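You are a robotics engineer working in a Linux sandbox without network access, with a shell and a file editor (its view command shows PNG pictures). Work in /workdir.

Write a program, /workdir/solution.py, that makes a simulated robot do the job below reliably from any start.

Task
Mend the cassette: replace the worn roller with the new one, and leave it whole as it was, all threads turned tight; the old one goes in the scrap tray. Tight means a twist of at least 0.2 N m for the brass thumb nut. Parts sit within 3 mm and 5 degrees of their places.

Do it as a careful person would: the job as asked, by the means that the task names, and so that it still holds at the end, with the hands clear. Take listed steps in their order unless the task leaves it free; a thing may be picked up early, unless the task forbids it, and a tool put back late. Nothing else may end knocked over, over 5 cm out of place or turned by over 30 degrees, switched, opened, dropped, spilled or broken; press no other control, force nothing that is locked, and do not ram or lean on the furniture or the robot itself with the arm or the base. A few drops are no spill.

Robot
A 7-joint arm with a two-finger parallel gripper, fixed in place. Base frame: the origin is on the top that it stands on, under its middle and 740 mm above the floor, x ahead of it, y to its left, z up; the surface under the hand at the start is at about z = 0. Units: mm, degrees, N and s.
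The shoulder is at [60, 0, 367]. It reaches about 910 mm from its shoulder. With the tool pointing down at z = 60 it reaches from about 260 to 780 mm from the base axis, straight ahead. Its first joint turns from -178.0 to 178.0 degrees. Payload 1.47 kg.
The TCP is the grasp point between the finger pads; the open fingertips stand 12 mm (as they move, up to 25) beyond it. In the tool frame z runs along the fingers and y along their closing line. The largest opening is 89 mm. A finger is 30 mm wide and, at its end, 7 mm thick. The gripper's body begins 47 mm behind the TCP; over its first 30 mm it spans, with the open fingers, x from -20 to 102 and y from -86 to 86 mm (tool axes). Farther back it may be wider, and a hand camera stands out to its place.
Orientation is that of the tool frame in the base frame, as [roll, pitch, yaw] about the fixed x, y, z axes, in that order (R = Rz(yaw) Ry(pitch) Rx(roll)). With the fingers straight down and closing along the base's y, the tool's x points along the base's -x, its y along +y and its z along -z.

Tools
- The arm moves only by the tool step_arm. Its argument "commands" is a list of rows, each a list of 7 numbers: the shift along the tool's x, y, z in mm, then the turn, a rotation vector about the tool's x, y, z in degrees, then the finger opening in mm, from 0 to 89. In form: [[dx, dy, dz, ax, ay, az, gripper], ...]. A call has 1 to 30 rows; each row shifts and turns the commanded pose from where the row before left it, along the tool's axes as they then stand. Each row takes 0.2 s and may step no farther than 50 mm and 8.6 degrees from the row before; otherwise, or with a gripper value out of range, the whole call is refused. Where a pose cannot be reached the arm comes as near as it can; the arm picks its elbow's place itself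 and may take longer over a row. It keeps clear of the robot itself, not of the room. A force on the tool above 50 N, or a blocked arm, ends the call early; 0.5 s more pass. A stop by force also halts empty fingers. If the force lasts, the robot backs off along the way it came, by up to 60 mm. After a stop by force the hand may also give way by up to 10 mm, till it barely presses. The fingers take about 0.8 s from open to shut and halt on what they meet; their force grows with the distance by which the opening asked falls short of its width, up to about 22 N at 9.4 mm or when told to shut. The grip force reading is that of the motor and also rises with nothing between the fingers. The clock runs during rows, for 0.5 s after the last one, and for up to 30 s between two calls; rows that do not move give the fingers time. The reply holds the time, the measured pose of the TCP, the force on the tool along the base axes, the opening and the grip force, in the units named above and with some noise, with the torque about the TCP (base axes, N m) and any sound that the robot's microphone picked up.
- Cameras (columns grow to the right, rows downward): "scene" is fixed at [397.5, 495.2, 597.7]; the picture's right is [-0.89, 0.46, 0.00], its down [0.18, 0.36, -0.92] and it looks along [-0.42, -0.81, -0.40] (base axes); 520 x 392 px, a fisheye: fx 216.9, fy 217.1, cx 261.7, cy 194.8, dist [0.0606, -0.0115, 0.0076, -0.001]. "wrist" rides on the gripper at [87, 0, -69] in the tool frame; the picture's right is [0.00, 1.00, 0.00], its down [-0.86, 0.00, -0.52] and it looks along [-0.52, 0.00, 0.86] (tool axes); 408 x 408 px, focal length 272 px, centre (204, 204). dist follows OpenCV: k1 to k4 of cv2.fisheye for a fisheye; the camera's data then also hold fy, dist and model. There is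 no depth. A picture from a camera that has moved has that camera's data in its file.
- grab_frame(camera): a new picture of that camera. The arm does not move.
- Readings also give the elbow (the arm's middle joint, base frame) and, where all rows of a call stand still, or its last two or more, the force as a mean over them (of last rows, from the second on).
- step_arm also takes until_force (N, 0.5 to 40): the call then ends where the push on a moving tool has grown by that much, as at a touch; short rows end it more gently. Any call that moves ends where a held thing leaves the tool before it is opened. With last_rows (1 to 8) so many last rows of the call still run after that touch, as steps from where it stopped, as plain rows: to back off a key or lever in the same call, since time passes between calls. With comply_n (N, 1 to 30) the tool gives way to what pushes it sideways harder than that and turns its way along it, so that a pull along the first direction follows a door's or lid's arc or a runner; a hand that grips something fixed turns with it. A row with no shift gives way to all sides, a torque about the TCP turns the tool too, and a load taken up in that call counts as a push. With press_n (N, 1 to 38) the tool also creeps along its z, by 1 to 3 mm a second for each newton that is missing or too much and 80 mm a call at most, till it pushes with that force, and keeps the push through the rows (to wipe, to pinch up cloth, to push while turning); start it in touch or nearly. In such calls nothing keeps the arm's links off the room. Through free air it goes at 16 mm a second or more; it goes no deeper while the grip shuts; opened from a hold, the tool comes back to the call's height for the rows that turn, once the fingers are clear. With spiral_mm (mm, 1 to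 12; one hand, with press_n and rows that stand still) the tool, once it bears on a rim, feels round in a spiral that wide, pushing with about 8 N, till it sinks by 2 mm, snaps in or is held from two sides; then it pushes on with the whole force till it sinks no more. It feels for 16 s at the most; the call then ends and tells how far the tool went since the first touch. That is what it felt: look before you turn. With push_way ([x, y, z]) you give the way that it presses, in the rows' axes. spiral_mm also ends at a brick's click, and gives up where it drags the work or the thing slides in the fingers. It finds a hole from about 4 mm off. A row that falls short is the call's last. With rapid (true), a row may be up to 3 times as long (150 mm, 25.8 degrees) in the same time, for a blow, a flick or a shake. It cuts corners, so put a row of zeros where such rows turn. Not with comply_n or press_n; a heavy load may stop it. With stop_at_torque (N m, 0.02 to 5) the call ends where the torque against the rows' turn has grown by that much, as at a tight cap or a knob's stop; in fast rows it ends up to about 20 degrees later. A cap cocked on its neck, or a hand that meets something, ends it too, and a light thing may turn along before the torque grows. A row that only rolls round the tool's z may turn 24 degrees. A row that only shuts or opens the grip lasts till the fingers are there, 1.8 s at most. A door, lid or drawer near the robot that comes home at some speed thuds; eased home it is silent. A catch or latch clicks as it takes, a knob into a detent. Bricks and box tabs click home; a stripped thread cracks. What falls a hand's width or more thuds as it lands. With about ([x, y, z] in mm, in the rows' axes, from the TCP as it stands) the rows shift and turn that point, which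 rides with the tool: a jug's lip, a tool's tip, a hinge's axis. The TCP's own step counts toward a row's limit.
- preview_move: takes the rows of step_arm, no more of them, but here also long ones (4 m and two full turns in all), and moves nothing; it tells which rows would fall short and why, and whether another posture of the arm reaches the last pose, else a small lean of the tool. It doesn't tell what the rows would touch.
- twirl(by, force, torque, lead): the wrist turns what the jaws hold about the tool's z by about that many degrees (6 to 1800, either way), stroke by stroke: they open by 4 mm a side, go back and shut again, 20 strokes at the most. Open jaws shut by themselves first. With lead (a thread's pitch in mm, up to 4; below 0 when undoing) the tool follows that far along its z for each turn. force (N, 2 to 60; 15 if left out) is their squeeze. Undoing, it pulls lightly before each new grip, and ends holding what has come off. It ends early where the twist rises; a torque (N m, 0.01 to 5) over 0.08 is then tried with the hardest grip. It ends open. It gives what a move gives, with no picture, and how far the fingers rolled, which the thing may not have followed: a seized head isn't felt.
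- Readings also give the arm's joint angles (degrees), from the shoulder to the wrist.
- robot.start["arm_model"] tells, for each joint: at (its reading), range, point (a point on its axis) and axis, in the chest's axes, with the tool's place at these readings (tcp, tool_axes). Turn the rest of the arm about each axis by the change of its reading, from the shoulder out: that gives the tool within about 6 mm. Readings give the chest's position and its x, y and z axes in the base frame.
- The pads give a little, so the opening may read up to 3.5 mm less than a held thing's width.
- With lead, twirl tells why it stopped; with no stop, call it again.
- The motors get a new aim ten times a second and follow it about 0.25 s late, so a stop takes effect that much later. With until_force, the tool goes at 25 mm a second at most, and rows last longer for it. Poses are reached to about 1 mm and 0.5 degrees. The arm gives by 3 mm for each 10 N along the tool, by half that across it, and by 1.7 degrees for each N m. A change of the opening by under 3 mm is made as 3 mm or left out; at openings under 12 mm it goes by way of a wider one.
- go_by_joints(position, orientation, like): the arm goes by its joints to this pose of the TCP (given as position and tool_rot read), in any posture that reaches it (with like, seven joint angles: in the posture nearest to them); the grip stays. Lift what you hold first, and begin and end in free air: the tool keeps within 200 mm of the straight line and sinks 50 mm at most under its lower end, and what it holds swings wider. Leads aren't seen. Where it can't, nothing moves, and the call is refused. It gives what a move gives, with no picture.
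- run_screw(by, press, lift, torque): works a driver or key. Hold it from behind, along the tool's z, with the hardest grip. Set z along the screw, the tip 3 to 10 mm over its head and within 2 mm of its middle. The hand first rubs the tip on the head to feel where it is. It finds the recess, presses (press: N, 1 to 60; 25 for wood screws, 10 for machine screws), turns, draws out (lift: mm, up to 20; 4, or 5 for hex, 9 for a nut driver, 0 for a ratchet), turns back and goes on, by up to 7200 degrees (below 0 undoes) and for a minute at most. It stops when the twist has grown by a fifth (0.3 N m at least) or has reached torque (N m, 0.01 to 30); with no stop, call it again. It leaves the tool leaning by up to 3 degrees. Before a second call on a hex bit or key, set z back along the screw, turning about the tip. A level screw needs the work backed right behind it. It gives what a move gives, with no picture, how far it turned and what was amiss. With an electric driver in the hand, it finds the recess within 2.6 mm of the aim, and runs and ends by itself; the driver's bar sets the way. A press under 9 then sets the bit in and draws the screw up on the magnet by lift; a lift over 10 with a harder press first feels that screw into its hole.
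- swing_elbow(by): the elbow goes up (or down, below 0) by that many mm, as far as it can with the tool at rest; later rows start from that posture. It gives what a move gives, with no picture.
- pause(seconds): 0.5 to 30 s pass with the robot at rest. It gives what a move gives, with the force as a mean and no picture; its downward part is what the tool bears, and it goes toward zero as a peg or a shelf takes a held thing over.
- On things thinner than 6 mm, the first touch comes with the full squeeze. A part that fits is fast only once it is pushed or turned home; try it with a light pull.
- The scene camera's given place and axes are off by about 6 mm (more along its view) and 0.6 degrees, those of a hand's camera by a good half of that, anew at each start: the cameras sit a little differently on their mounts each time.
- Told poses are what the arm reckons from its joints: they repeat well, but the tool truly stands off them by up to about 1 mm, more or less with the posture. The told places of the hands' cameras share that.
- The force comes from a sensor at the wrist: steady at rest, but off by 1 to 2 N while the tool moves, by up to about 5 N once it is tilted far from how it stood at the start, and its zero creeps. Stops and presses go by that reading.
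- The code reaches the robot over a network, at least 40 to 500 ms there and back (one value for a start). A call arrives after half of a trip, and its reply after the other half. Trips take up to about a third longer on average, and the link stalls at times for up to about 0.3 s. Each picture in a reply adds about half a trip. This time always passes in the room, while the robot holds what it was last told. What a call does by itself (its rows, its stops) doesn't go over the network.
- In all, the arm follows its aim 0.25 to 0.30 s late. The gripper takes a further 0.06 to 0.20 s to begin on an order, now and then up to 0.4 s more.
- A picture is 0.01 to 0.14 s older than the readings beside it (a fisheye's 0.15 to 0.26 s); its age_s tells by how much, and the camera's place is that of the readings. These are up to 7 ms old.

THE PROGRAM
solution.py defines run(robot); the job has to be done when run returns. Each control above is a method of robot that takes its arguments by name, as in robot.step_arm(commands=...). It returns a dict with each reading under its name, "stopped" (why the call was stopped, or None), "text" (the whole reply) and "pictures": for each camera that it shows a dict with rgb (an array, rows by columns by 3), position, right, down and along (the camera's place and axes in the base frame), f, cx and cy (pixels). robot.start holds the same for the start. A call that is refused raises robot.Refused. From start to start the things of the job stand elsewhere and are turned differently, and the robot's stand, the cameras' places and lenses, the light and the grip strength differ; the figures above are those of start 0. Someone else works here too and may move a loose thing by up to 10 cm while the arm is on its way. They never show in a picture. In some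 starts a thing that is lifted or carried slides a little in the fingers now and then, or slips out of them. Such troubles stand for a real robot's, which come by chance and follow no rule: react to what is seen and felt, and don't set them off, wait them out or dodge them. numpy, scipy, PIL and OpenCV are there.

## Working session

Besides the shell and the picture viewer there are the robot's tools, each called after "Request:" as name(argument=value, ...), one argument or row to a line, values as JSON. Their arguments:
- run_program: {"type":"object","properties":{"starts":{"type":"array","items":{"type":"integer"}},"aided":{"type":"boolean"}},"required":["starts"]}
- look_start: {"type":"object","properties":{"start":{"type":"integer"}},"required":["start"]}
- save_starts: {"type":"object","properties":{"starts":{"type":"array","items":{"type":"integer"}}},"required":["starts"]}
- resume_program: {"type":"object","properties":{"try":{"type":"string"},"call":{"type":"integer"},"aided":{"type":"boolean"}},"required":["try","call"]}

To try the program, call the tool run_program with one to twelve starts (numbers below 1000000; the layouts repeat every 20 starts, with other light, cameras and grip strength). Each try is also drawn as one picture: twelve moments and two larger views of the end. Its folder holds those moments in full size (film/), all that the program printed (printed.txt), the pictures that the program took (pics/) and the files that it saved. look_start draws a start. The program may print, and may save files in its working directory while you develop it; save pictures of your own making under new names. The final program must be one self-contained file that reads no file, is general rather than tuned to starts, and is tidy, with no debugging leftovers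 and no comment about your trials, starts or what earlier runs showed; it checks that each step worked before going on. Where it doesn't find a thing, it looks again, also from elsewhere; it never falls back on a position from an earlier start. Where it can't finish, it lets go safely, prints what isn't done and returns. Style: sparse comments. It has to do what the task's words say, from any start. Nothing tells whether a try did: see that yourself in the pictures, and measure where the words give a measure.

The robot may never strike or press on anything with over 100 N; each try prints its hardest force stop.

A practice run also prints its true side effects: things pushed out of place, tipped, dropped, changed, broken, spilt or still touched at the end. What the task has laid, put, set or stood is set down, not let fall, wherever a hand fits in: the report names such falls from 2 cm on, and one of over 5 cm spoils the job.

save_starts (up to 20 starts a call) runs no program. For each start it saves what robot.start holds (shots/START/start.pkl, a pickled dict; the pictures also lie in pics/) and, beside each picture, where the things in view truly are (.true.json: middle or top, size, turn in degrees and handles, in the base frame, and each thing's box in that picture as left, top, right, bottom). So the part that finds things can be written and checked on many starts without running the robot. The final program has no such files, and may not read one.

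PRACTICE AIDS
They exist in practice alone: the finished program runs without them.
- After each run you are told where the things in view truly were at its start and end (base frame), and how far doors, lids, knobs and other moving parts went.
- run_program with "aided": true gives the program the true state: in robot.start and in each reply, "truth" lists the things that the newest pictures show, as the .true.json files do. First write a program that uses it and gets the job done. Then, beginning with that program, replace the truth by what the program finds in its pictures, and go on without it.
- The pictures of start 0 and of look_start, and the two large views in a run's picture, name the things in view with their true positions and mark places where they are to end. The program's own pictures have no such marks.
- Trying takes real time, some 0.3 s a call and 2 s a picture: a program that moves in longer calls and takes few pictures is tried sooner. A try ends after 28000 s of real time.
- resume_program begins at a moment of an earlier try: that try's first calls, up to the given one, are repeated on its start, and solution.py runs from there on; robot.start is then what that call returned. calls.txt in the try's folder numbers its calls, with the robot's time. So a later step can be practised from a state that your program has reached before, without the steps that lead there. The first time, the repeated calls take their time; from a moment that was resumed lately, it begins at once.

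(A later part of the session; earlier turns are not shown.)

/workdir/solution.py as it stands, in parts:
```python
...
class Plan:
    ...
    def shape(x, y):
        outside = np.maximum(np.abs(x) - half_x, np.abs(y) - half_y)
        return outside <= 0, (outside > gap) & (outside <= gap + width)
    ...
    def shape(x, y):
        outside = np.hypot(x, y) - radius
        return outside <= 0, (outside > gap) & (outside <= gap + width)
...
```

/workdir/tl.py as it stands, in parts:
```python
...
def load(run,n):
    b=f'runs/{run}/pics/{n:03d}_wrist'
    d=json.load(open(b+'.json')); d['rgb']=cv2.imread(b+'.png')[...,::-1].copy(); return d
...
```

```bash
cd /workdir && for d in runs/036_*; do echo "$d: $(tr '\n' '|' < $d/printed.txt)"; done; cmp solution.py runs/036_start319/solution.py && echo same; python3 - <<'E'
import glob,cv2,numpy as np
tiles=[]
for d in sorted(glob.glob('runs/036_*')):
    P=sorted(glob.glob(d+'/pics/*wrist.png'))[-2:]
    im=np.hstack([cv2.imread(p)[40:250] for p in P])
    cv2.putText(im,d[-3:],(4,20),0,0.7,(255,255,255),2); tiles.append(im)
cv2.imwrite('tmp/m.png',np.vstack([np.hstack(tiles[k:k+2]) for k in range(0,10,2)]))
E
```

```text
runs/036_start310: Done. Twists: 0.32 and 0.34 N m.|
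runs/036_start311: Done. Twists: 0.29 and 0.28 N m.|
runs/036_start312: Done. Twists: 0.32 and 0.35 N m.|
runs/036_start313: Done. Twists: 0.30 and 0.31 N m.|
runs/036_start314: Done. Twists: 0.31 and 0.31 N m.|
runs/036_start315: Done. Twists: 0.33 and 0.31 N m.|
runs/036_start316: Done. Twists: 0.37 and 0.31 N m.|
runs/036_start317: Done. Twists: 0.35 and 0.29 N m.|
runs/036_start318: Done. Twists: 0.35 and 0.32 N m.|
runs/036_start319: Done. Twists: 0.31 and 0.31 N m.|
same
```

View /workdir/tmp/m.png

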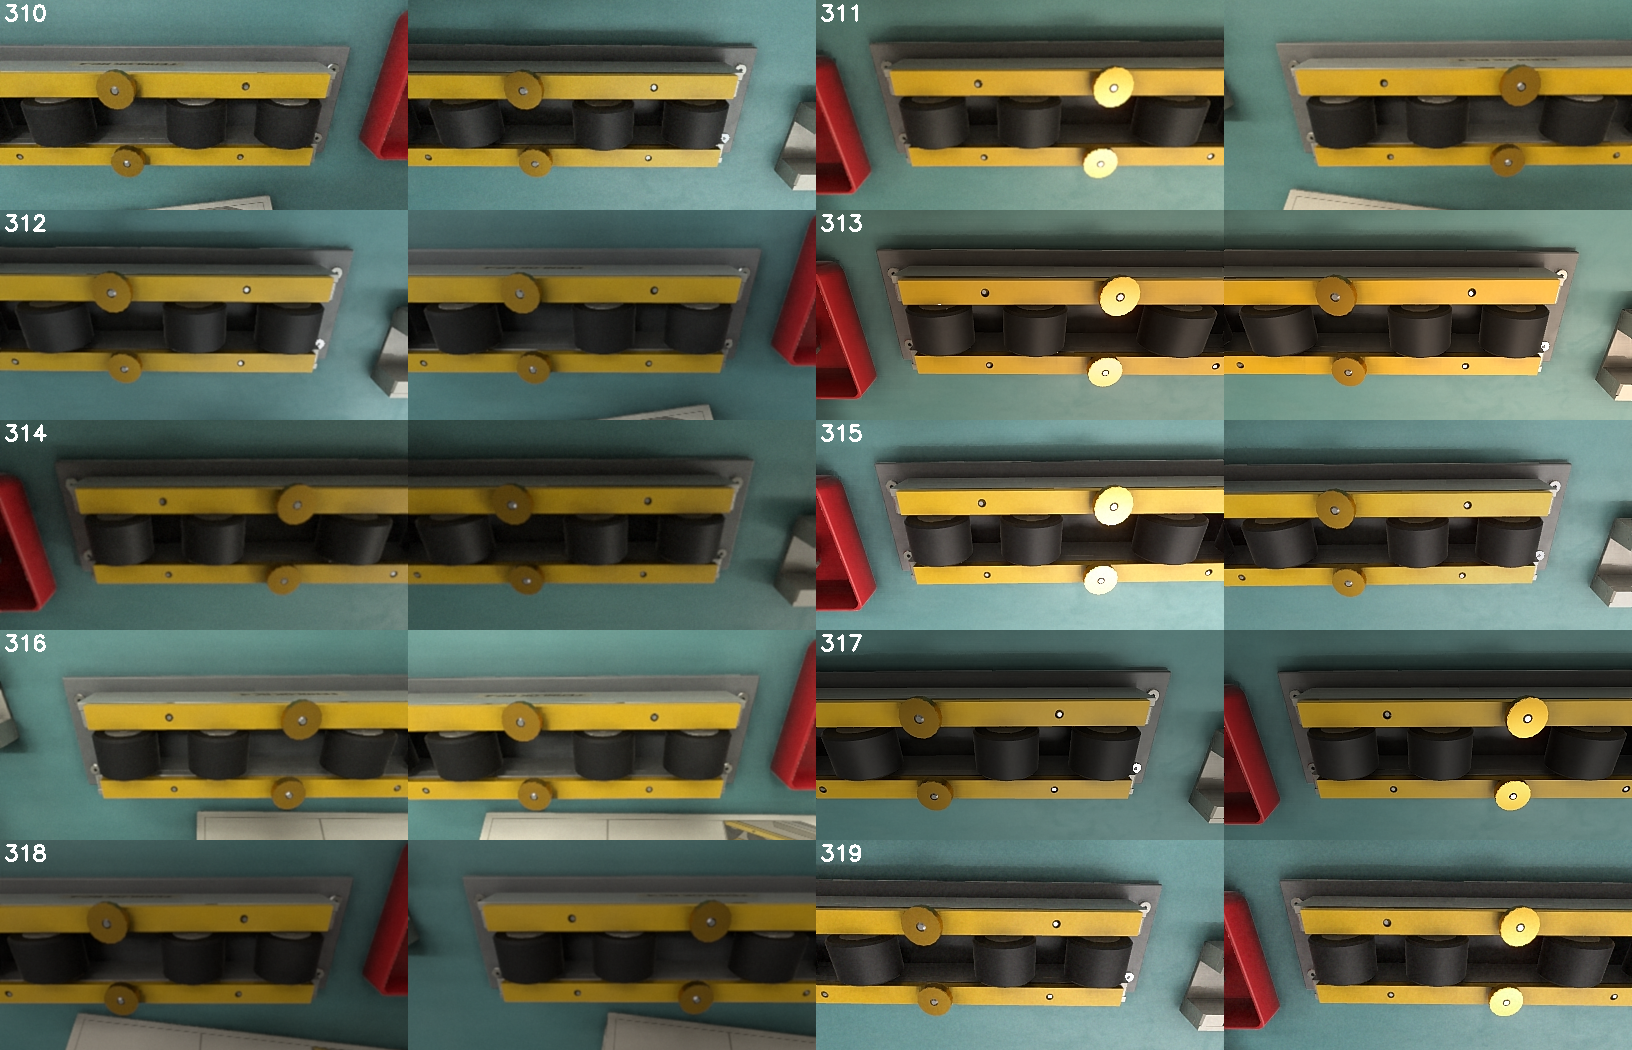

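Request:
run_program(
  starts=[41020,52343,63405,74566,85628,96789,107810,218933,329054,431176,542297,653318],
)

```text
start 41020: the program ran to its end; ended at 872 s after 400 calls; force stops 0; side effects: none; picture: runs/037_start41020/film.png
truly, at the start (base frame, mm): roller middle [608.0, 212.0, 44.0], turned -135.0 degrees; roller middle [552.0, 155.0, 44.0], turned -135.0 degrees; roller middle [497.0, -184.0, 27.0], turned -41.0 degrees; roller middle [410.0, 14.0, 44.0], turned -135.0 degrees; keeper bar middle [487.0, 136.0, 54.0], turned -135.0 degrees; keeper bar middle [532.0, 90.0, 54.0], turned -135.0 degrees; brass thumb nut middle [487.0, 136.0, 64.0], turned -135.0 degrees; brass thumb nut middle [532.0, 90.0, 64.0], turned -135.0 degrees; worn roller middle [467.0, 71.0, 44.0], turned -135.0 degrees; roller stand middle [276.0, -64.0, 20.0], turned -135.0 degrees; leaflet middle [755.0, -5.0, 133.0], turned -140.0 degrees
truly, at the end (base frame, mm): roller middle [608.0, 212.0, 44.0], turned -135.0 degrees; roller middle [552.0, 155.0, 44.0], turned -135.0 degrees; roller middle [466.0, 70.0, 44.0], turned 45.0 degrees; roller middle [410.0, 14.0, 44.0], turned -135.0 degrees; keeper bar middle [487.0, 137.0, 54.0], turned -135.0 degrees; keeper bar middle [532.0, 91.0, 54.0], turned -135.0 degrees; brass thumb nut middle [487.0, 136.0, 64.0], turned -41.0 degrees; brass thumb nut middle [532.0, 90.0, 64.0], turned -15.0 degrees; leaflet middle [755.0, -5.0, 133.0], turned -140.0 degrees; scrap tray middle [708.0, 340.0, 20.0], turned -135.0 degrees; roller stand middle [276.0, -64.0, 20.0], turned -135.0 degrees
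The keeper bar slipped out of the fingers.
Done. Twists: 0.29 and 0.29 N m.

start 52343: the program ran to its end; ended at 778 s after 397 calls; force stops 0; side effects: none; picture: runs/037_start52343/film.png
truly, at the start (base frame, mm): roller middle [608.0, 212.0, 44.0], turned -135.0 degrees; roller middle [552.0, 155.0, 44.0], turned -135.0 degrees; roller middle [332.0, -127.0, 27.0], turned 174.0 degrees; roller middle [410.0, 14.0, 44.0], turned -135.0 degrees; keeper bar middle [487.0, 136.0, 54.0], turned -135.0 degrees; keeper bar middle [532.0, 90.0, 54.0], turned -135.0 degrees; brass thumb nut middle [487.0, 136.0, 64.0], turned -135.0 degrees; brass thumb nut middle [532.0, 90.0, 64.0], turned -135.0 degrees; worn roller middle [467.0, 71.0, 44.0], turned -135.0 degrees; scrap tray top [707.0, 339.0, 4.0], turned -135.0 degrees
truly, at the end (base frame, mm): roller middle [608.0, 212.0, 44.0], turned -135.0 degrees; roller middle [552.0, 155.0, 44.0], turned -135.0 degrees; roller middle [466.0, 70.0, 44.0], turned 45.0 degrees; roller middle [410.0, 14.0, 44.0], turned -135.0 degrees; keeper bar middle [486.0, 136.0, 54.0], turned -135.0 degrees; keeper bar middle [532.0, 90.0, 54.0], turned -135.0 degrees; brass thumb nut middle [487.0, 136.0, 64.0], turned -17.0 degrees; brass thumb nut middle [532.0, 90.0, 64.0], turned -3.0 degrees; worn roller middle [701.0, 337.0, 31.0], turned -135.0 degrees; scrap tray top [707.0, 339.0, 4.0], turned -135.0 degrees; leaflet middle [623.0, -110.0, 133.0], turned -133.0 degrees; scrap tray middle [707.0, 339.0, 20.0], turned -135.0 degrees; roller stand middle [276.0, -64.0, 20.0], turned -135.0 degrees
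The worn roller slipped out of the fingers.
Done. Twists: 0.32 and 0.31 N m.

start 63405: the program ran to its end; ended at 678 s after 341 calls; force stops 0; side effects: none; picture: runs/037_start63405/film.png
truly, at the start (base frame, mm): roller middle [280.0, 480.0, 44.0], turned -90.0 degrees; roller middle [280.0, 400.0, 44.0], turned -90.0 degrees; roller middle [380.0, 356.0, 27.0], turned 173.0 degrees; roller middle [280.0, 200.0, 44.0], turned -90.0 degrees; keeper bar middle [248.0, 340.0, 54.0], turned -90.0 degrees; keeper bar middle [312.0, 340.0, 54.0], turned -90.0 degrees; brass thumb nut middle [248.0, 340.0, 64.0], turned -90.0 degrees; brass thumb nut middle [312.0, 340.0, 64.0], turned -90.0 degrees; worn roller middle [280.0, 280.0, 44.0], turned -90.0 degrees; scrap tray top [260.0, 640.0, 4.0], turned -90.0 degrees; leaflet middle [580.0, 364.0, 133.0], turned -88.0 degrees; roller stand middle [240.0, 50.0, 20.0], turned -90.0 degrees
truly, at the end (base frame, mm): roller middle [280.0, 480.0, 44.0], turned -90.0 degrees; roller middle [280.0, 400.0, 44.0], turned -90.0 degrees; roller middle [280.0, 280.0, 44.0], turned 90.0 degrees; roller middle [280.0, 200.0, 44.0], turned -90.0 degrees; keeper bar middle [248.0, 341.0, 54.0], turned -90.0 degrees; keeper bar middle [312.0, 341.0, 54.0], turned -90.0 degrees; brass thumb nut middle [248.0, 340.0, 64.0], turned -45.0 degrees; brass thumb nut middle [312.0, 340.0, 64.0], turned 12.0 degrees; worn roller middle [257.0, 639.0, 31.0], turned -90.0 degrees; scrap tray middle [260.0, 640.0, 20.0], turned -90.0 degrees; leaflet middle [580.0, 364.0, 133.0], turned -88.0 degrees
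Done. Twists: 0.34 and 0.32 N m.

start 74566: the program ran to its end; ended at 727 s after 367 calls; force stops 0; side effects: none; picture: runs/037_start74566/film.png
truly, at the start (base frame, mm): roller middle [220.0, 330.0, 44.0], turned 0.0 degrees; roller middle [300.0, 330.0, 44.0], turned 0.0 degrees; roller middle [546.0, 444.0, 27.0], turned -134.0 degrees; roller middle [500.0, 330.0, 44.0], turned 0.0 degrees; keeper bar middle [360.0, 298.0, 54.0], turned 0.0 degrees; keeper bar middle [360.0, 362.0, 54.0], turned 0.0 degrees; brass thumb nut middle [360.0, 298.0, 64.0], turned 0.0 degrees; brass thumb nut middle [360.0, 362.0, 64.0], turned 0.0 degrees; worn roller middle [420.0, 330.0, 44.0], turned 0.0 degrees; leaflet middle [240.0, 555.0, 133.0], turned 17.0 degrees; scrap tray middle [60.0, 310.0, 20.0], turned 0.0 degrees
truly, at the end (base frame, mm): roller middle [220.0, 330.0, 44.0], turned 0.0 degrees; roller middle [300.0, 330.0, 44.0], turned 0.0 degrees; roller middle [421.0, 331.0, 44.0], turned 180.0 degrees; roller middle [500.0, 330.0, 44.0], turned 0.0 degrees; keeper bar middle [360.0, 298.0, 54.0], turned 0.0 degrees; keeper bar middle [360.0, 362.0, 54.0], turned 0.0 degrees; brass thumb nut middle [360.0, 298.0, 64.0], turned -120.0 degrees; brass thumb nut middle [360.0, 362.0, 64.0], turned -122.0 degrees; worn roller middle [59.0, 309.0, 31.0], turned -90.0 degrees; scrap tray top [60.0, 310.0, 4.0], turned 0.0 degrees; roller stand middle [650.0, 290.0, 20.0], turned 0.0 degrees; leaflet middle [240.0, 555.0, 133.0], turned 17.0 degrees; scrap tray middle [60.0, 310.0, 20.0], turned 0.0 degrees
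Done. Twists: 0.37 and 0.31 N m.

start 85628: the program ran to its end; ended at 674 s after 346 calls; force stops 0; side effects: none; picture: runs/037_start85628/film.png
truly, at the start (base frame, mm): roller middle [280.0, 480.0, 44.0], turned -90.0 degrees; roller middle [280.0, 400.0, 44.0], turned -90.0 degrees; roller middle [427.0, 33.0, 27.0], turned -2.0 degrees; roller middle [280.0, 200.0, 44.0], turned -90.0 degrees; keeper bar middle [248.0, 340.0, 54.0], turned -90.0 degrees; keeper bar middle [312.0, 340.0, 54.0], turned -90.0 degrees; brass thumb nut middle [248.0, 340.0, 64.0], turned -90.0 degrees; brass thumb nut middle [312.0, 340.0, 64.0], turned -90.0 degrees; worn roller middle [280.0, 280.0, 44.0], turned -90.0 degrees; scrap tray top [260.0, 640.0, 4.0], turned -90.0 degrees; scrap tray middle [260.0, 640.0, 20.0], turned -90.0 degrees
truly, at the end (base frame, mm): roller middle [280.0, 480.0, 44.0], turned -90.0 degrees; roller middle [280.0, 400.0, 44.0], turned -90.0 degrees; roller middle [280.0, 281.0, 44.0], turned -90.0 degrees; roller middle [280.0, 200.0, 44.0], turned -90.0 degrees; keeper bar middle [248.0, 341.0, 54.0], turned -90.0 degrees; keeper bar middle [312.0, 340.0, 54.0], turned -90.0 degrees; brass thumb nut middle [248.0, 340.0, 64.0], turned -43.0 degrees; brass thumb nut middle [312.0, 340.0, 64.0], turned 12.0 degrees; worn roller middle [259.0, 640.0, 31.0], turned -180.0 degrees; scrap tray top [260.0, 640.0, 4.0], turned -90.0 degrees; leaflet middle [498.0, 420.0, 133.0], turned -84.0 degrees; scrap tray middle [260.0, 640.0, 20.0], turned -90.0 degrees; roller stand middle [240.0, 50.0, 20.0], turned -90.0 degrees
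Done. Twists: 0.33 and 0.31 N m.

start 96789: the program ran to its end; ended at 676 s after 352 calls; force stops 0; side effects: none; picture: runs/037_start96789/film.png
truly, at the start (base frame, mm): roller middle [530.0, 170.0, 44.0], turned 180.0 degrees; roller middle [450.0, 170.0, 44.0], turned 180.0 degrees; roller middle [190.0, 458.0, 27.0], turned 111.0 degrees; roller middle [250.0, 170.0, 44.0], turned 180.0 degrees; keeper bar middle [390.0, 202.0, 54.0], turned -180.0 degrees; keeper bar middle [390.0, 138.0, 54.0], turned -180.0 degrees; brass thumb nut middle [390.0, 202.0, 64.0], turned -180.0 degrees; brass thumb nut middle [390.0, 138.0, 64.0], turned -180.0 degrees; worn roller middle [330.0, 170.0, 44.0], turned 180.0 degrees; scrap tray top [690.0, 190.0, 4.0], turned 180.0 degrees; roller stand middle [100.0, 210.0, 20.0], turned 180.0 degrees
truly, at the end (base frame, mm): roller middle [530.0, 170.0, 44.0], turned 180.0 degrees; roller middle [450.0, 170.0, 44.0], turned 180.0 degrees; roller middle [329.0, 170.0, 44.0], turned 0.0 degrees; roller middle [250.0, 170.0, 44.0], turned 180.0 degrees; keeper bar middle [390.0, 202.0, 54.0], turned 180.0 degrees; keeper bar middle [390.0, 138.0, 54.0], turned -180.0 degrees; brass thumb nut middle [390.0, 202.0, 64.0], turned -135.0 degrees; brass thumb nut middle [390.0, 138.0, 64.0], turned -75.0 degrees; worn roller middle [687.0, 190.0, 31.0], turned 180.0 degrees; scrap tray top [690.0, 190.0, 4.0], turned -180.0 degrees; leaflet middle [520.0, -81.0, 133.0], turned 170.0 degrees; scrap tray middle [690.0, 190.0, 20.0], turned -180.0 degrees; roller stand middle [100.0, 210.0, 20.0], turned 180.0 degrees
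Done. Twists: 0.34 and 0.31 N m.

start 107810: the program ran to its end; ended at 753 s after 392 calls; force stops 0; side effects: none; picture: runs/037_start107810/film.png
truly, at the start (base frame, mm): roller middle [220.0, 330.0, 44.0], turned 0.0 degrees; roller middle [300.0, 330.0, 44.0], turned 0.0 degrees; roller middle [658.0, 433.0, 27.0], turned 95.0 degrees; roller middle [500.0, 330.0, 44.0], turned 0.0 degrees; keeper bar middle [360.0, 298.0, 54.0], turned 0.0 degrees; keeper bar middle [360.0, 362.0, 54.0], turned 0.0 degrees; brass thumb nut middle [360.0, 298.0, 64.0], turned 0.0 degrees; brass thumb nut middle [360.0, 362.0, 64.0], turned 0.0 degrees; worn roller middle [420.0, 330.0, 44.0], turned 0.0 degrees; scrap tray top [60.0, 310.0, 4.0], turned 0.0 degrees; roller stand middle [650.0, 290.0, 20.0], turned 0.0 degrees
truly, at the end (base frame, mm): roller middle [220.0, 330.0, 44.0], turned 0.0 degrees; roller middle [300.0, 330.0, 44.0], turned 0.0 degrees; roller middle [420.0, 329.0, 44.0], turned 0.0 degrees; roller middle [500.0, 330.0, 44.0], turned 0.0 degrees; keeper bar middle [360.0, 298.0, 54.0], turned 0.0 degrees; keeper bar middle [360.0, 361.0, 54.0], turned 0.0 degrees; brass thumb nut middle [360.0, 298.0, 64.0], turned -140.0 degrees; brass thumb nut middle [360.0, 362.0, 64.0], turned -128.0 degrees; worn roller middle [57.0, 309.0, 31.0], turned 180.0 degrees; scrap tray top [60.0, 310.0, 4.0], turned 0.0 degrees; leaflet middle [405.0, 574.0, 133.0], turned 9.0 degrees; roller stand middle [650.0, 290.0, 20.0], turned 0.0 degrees; scrap tray middle [60.0, 310.0, 20.0], turned 0.0 degrees
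Done. Twists: 0.30 and 0.28 N m.

start 218933: the program ran to its end; ended at 780 s after 379 calls; force stops 0; side effects: none; picture: runs/037_start218933/film.png
truly, at the start (base frame, mm): roller middle [270.0, 330.0, 44.0], turned 0.0 degrees; roller middle [350.0, 330.0, 44.0], turned 0.0 degrees; roller middle [510.0, 146.0, 27.0], turned -145.0 degrees; roller middle [550.0, 330.0, 44.0], turned 0.0 degrees; keeper bar middle [410.0, 298.0, 54.0], turned 0.0 degrees; keeper bar middle [410.0, 362.0, 54.0], turned 0.0 degrees; brass thumb nut middle [410.0, 298.0, 64.0], turned 0.0 degrees; brass thumb nut middle [410.0, 362.0, 64.0], turned 0.0 degrees; worn roller middle [470.0, 330.0, 44.0], turned 0.0 degrees; scrap tray top [110.0, 310.0, 4.0], turned 0.0 degrees
truly, at the end (base frame, mm): roller middle [270.0, 330.0, 44.0], turned 0.0 degrees; roller middle [350.0, 330.0, 44.0], turned 0.0 degrees; roller middle [471.0, 330.0, 44.0], turned 180.0 degrees; roller middle [550.0, 330.0, 44.0], turned 0.0 degrees; keeper bar middle [411.0, 298.0, 54.0], turned 0.0 degrees; keeper bar middle [411.0, 362.0, 54.0], turned 0.0 degrees; brass thumb nut middle [410.0, 298.0, 64.0], turned -126.0 degrees; brass thumb nut middle [410.0, 362.0, 64.0], turned -112.0 degrees; worn roller middle [111.0, 310.0, 31.0], turned 0.0 degrees; scrap tray top [110.0, 310.0, 4.0], turned 0.0 degrees; roller stand middle [700.0, 290.0, 20.0], turned 0.0 degrees; scrap tray middle [110.0, 310.0, 20.0], turned 0.0 degrees
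Done. Twists: 0.33 and 0.37 N m.

start 329054: the program ran to its end; ended at 804 s after 402 calls; force stops 0; side effects: none; picture: runs/037_start329054/film.png
truly, at the start (base frame, mm): roller middle [270.0, 280.0, 44.0], turned 0.0 degrees; roller middle [350.0, 280.0, 44.0], turned 0.0 degrees; roller middle [518.0, 381.0, 27.0], turned -147.0 degrees; roller middle [550.0, 280.0, 44.0], turned 0.0 degrees; keeper bar middle [410.0, 248.0, 54.0], turned 0.0 degrees; keeper bar middle [410.0, 312.0, 54.0], turned 0.0 degrees; brass thumb nut middle [410.0, 248.0, 64.0], turned 0.0 degrees; brass thumb nut middle [410.0, 312.0, 64.0], turned 0.0 degrees; worn roller middle [470.0, 280.0, 44.0], turned 0.0 degrees; scrap tray top [110.0, 260.0, 4.0], turned 0.0 degrees; scrap tray middle [110.0, 260.0, 20.0], turned 0.0 degrees; leaflet middle [443.0, 574.0, 133.0], turned 0.0 degrees
truly, at the end (base frame, mm): roller middle [270.0, 280.0, 44.0], turned 0.0 degrees; roller middle [350.0, 280.0, 44.0], turned 0.0 degrees; roller middle [470.0, 279.0, 44.0], turned 0.0 degrees; roller middle [550.0, 280.0, 44.0], turned 0.0 degrees; keeper bar middle [411.0, 248.0, 54.0], turned 0.0 degrees; keeper bar middle [410.0, 312.0, 54.0], turned 0.0 degrees; brass thumb nut middle [410.0, 248.0, 64.0], turned -106.0 degrees; brass thumb nut middle [410.0, 312.0, 64.0], turned -133.0 degrees; worn roller middle [111.0, 258.0, 31.0], turned 0.0 degrees; scrap tray top [110.0, 260.0, 4.0], turned 0.0 degrees; roller stand middle [700.0, 240.0, 20.0], turned 0.0 degrees; leaflet middle [443.0, 574.0, 133.0], turned 0.0 degrees; scrap tray middle [110.0, 260.0, 20.0], turned 0.0 degrees
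The keeper bar slipped out of the fingers.
Done. Twists: 0.30 and 0.30 N m.

start 431176: the program ran to its end; ended at 735 s after 361 calls; force stops 0; side effects: none; picture: runs/037_start431176/film.png
truly, at the start (base frame, mm): roller middle [630.0, 70.0, 44.0], turned 180.0 degrees; roller middle [550.0, 70.0, 44.0], turned 180.0 degrees; roller middle [323.0, 166.0, 27.0], turned -23.0 degrees; roller middle [350.0, 70.0, 44.0], turned 180.0 degrees; keeper bar middle [490.0, 102.0, 54.0], turned -180.0 degrees; keeper bar middle [490.0, 38.0, 54.0], turned -180.0 degrees; brass thumb nut middle [490.0, 102.0, 64.0], turned -180.0 degrees; brass thumb nut middle [490.0, 38.0, 64.0], turned -180.0 degrees; worn roller middle [430.0, 70.0, 44.0], turned 180.0 degrees; scrap tray top [790.0, 90.0, 4.0], turned 180.0 degrees; roller stand middle [200.0, 110.0, 20.0], turned 180.0 degrees; leaflet middle [617.0, -123.0, 133.0], turned 179.0 degrees
truly, at the end (base frame, mm): roller middle [630.0, 70.0, 44.0], turned 180.0 degrees; roller middle [550.0, 70.0, 44.0], turned 180.0 degrees; roller middle [431.0, 70.0, 44.0], turned 180.0 degrees; roller middle [350.0, 70.0, 44.0], turned 180.0 degrees; keeper bar middle [490.0, 102.0, 54.0], turned 180.0 degrees; keeper bar middle [489.0, 38.0, 54.0], turned 180.0 degrees; brass thumb nut middle [490.0, 102.0, 64.0], turned -122.0 degrees; brass thumb nut middle [490.0, 38.0, 64.0], turned -34.0 degrees; worn roller middle [791.0, 91.0, 31.0], turned -180.0 degrees; scrap tray top [790.0, 90.0, 4.0], turned -180.0 degrees; leaflet middle [617.0, -123.0, 133.0], turned 179.0 degrees; scrap tray middle [790.0, 90.0, 20.0], turned -180.0 degrees; roller stand middle [200.0, 110.0, 20.0],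 turned 180.0 degrees
Done. Twists: 0.29 and 0.32 N m.

start 542297: the program ran to its end; ended at 753 s after 361 calls; force stops 0; side effects: none; picture: runs/037_start542297/film.png
truly, at the start (base frame, mm): roller middle [389.0, 78.0, 44.0], turned -45.0 degrees; roller middle [445.0, 21.0, 44.0], turned -45.0 degrees; roller middle [735.0, -187.0, 27.0], turned -52.0 degrees; roller middle [587.0, -120.0, 44.0], turned -45.0 degrees; keeper bar middle [465.0, -44.0, 54.0], turned -45.0 degrees; keeper bar middle [511.0, 1.0, 54.0], turned -45.0 degrees; brass thumb nut middle [465.0, -44.0, 64.0], turned -45.0 degrees; brass thumb nut middle [511.0, 1.0, 64.0], turned -45.0 degrees; worn roller middle [530.0, -64.0, 44.0], turned -45.0 degrees; scrap tray top [262.0, 177.0, 4.0], turned -45.0 degrees; leaflet middle [695.0, 143.0, 133.0], turned -45.0 degrees; scrap tray middle [262.0, 177.0, 20.0], turned -45.0 degrees; roller stand middle [665.0, -255.0, 20.0], turned -45.0 degrees
truly, at the end (base frame, mm): roller middle [389.0, 78.0, 44.0], turned -45.0 degrees; roller middle [445.0, 21.0, 44.0], turned -45.0 degrees; roller middle [530.0, -63.0, 44.0], turned -45.0 degrees; roller middle [587.0, -120.0, 44.0], turned -45.0 degrees; keeper bar middle [466.0, -45.0, 54.0], turned -45.0 degrees; keeper bar middle [510.0, 1.0, 54.0], turned -45.0 degrees; brass thumb nut middle [465.0, -44.0, 64.0], turned -168.0 degrees; brass thumb nut middle [511.0, 1.0, 64.0], turned -160.0 degrees; worn roller middle [261.0, 174.0, 31.0], turned -45.0 degrees; scrap tray top [262.0, 177.0, 4.0], turned -45.0 degrees; leaflet middle [695.0, 143.0, 133.0], turned -45.0 degrees; scrap tray middle [262.0, 177.0, 20.0], turned -45.0 degrees;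 roller stand middle [665.0, -255.0, 20.0], turned -45.0 degrees
Done. Twists: 0.32 and 0.29 N m.

start 653318: the program ran to its end; ended at 703 s after 363 calls; force stops 0; side effects: none; picture: runs/037_start653318/film.png
truly, at the start (base frame, mm): roller middle [220.0, 280.0, 44.0], turned 0.0 degrees; roller middle [300.0, 280.0, 44.0], turned 0.0 degrees; roller middle [716.0, 113.0, 27.0], turned -158.0 degrees; roller middle [500.0, 280.0, 44.0], turned 0.0 degrees; keeper bar middle [360.0, 248.0, 54.0], turned 0.0 degrees; keeper bar middle [360.0, 312.0, 54.0], turned 0.0 degrees; brass thumb nut middle [360.0, 248.0, 64.0], turned 0.0 degrees; brass thumb nut middle [360.0, 312.0, 64.0], turned 0.0 degrees; worn roller middle [420.0, 280.0, 44.0], turned 0.0 degrees; scrap tray top [60.0, 260.0, 4.0], turned 0.0 degrees; leaflet middle [241.0, 493.0, 133.0], turned -8.0 degrees; roller stand middle [650.0, 240.0, 20.0], turned 0.0 degrees
truly, at the end (base frame, mm): roller middle [220.0, 280.0, 44.0], turned 0.0 degrees; roller middle [300.0, 280.0, 44.0], turned 0.0 degrees; roller middle [420.0, 279.0, 44.0], turned 0.0 degrees; roller middle [500.0, 280.0, 44.0], turned 0.0 degrees; keeper bar middle [360.0, 247.0, 54.0], turned 0.0 degrees; keeper bar middle [361.0, 311.0, 54.0], turned 0.0 degrees; brass thumb nut middle [360.0, 248.0, 64.0], turned -97.0 degrees; brass thumb nut middle [360.0, 312.0, 64.0], turned -158.0 degrees; worn roller middle [58.0, 257.0, 31.0], turned 180.0 degrees; scrap tray top [60.0, 260.0, 4.0], turned 0.0 degrees; roller stand middle [650.0, 240.0, 20.0], turned 0.0 degrees; leaflet middle [241.0, 493.0, 133.0], turned -8.0 degrees; scrap tray middle [60.0, 260.0, 20.0], turned 0.0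 degrees
Done. Twists: 0.30 and 0.32 N m.
```

```bash
cd /workdir && python3 - <<'E'
import glob,cv2,numpy as np,json
d='runs/037_start41020'
film=cv2.imread(d+'/film.png')
P=sorted(glob.glob(d+'/pics/*wrist.png'))
best=[]
for p in P:
    j=json.load(open(p[:-4]+'.json')); v=np.array([707,339,20])-j['position']
    if v@j['along']/np.linalg.norm(v)>0.8: best.append(p)
print(best[-3:],P[-1])
row=np.hstack([cv2.imread(p) for p in best[-2:]]+[cv2.imread(P[-1])])
low=film[600:]
cv2.imwrite('tmp/m.png',np.vstack([low[:,:row.shape[1]],row]))
E
cmp solution.py runs/037_start41020/solution.py && echo same; grep -nE "open\(|pickle|truth|_INJECT|start [0-9]" solution.py; awk 'length>120' solution.py | wc -l; python3 - <<'E'
import ast,re
s=open('/workdir/solution.py').read(); t=ast.parse(s)
names={n.name for n in ast.walk(t) if isinstance(n,(ast.FunctionDef,ast.ClassDef))}|{x.id for n in t.body if isinstance(n,ast.Assign) for x in ast.walk(n.targets[0]) if isinstance(x,ast.Name)}|{a.asname or a.name for n in t.body if isinstance(n,(ast.Import,ast.ImportFrom)) for a in n.names}
print('unused:',[n for n in names if len(re.findall(r'\b'+n+r'\b',s))<2])
E
```

```text
['runs/037_start41020/pics/219_wrist.png', 'runs/037_start41020/pics/233_wrist.png', 'runs/037_start41020/pics/242_wrist.png'] runs/037_start41020/pics/453_wrist.png
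same
0
unused: []
```

View /workdir/tmp/m.png

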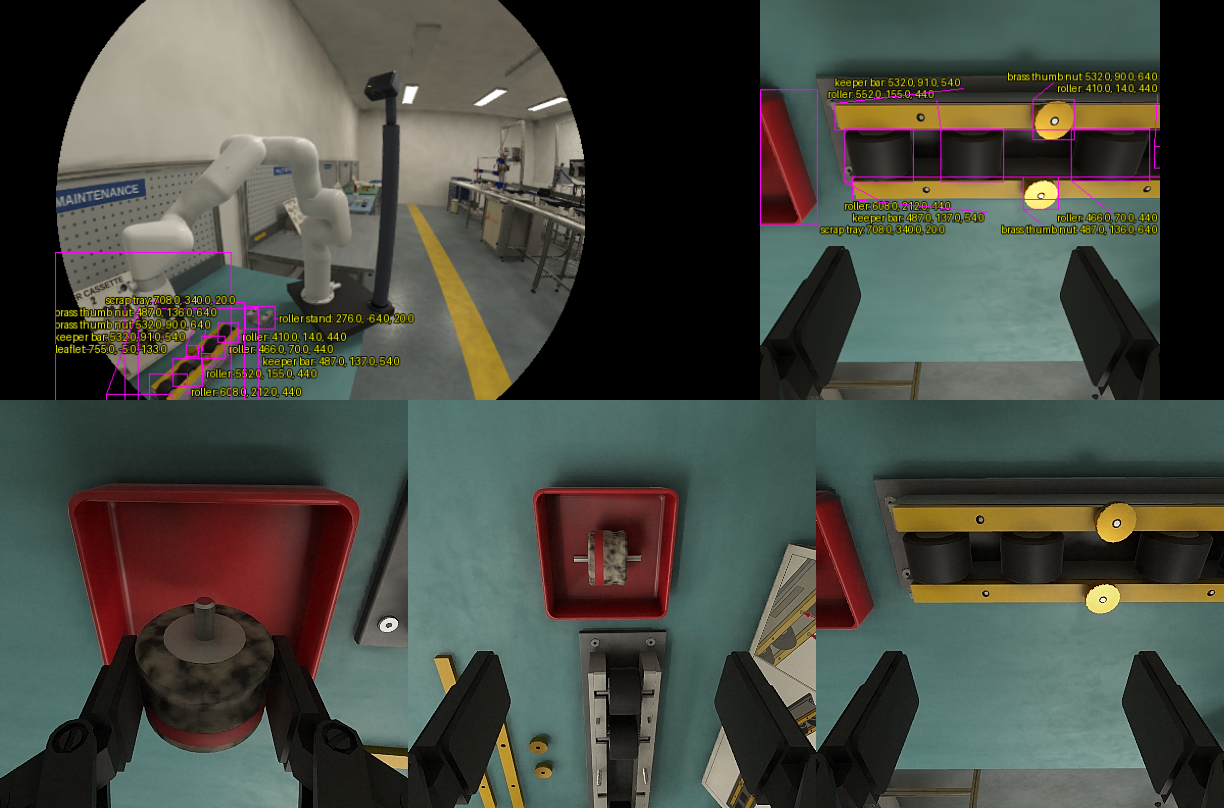

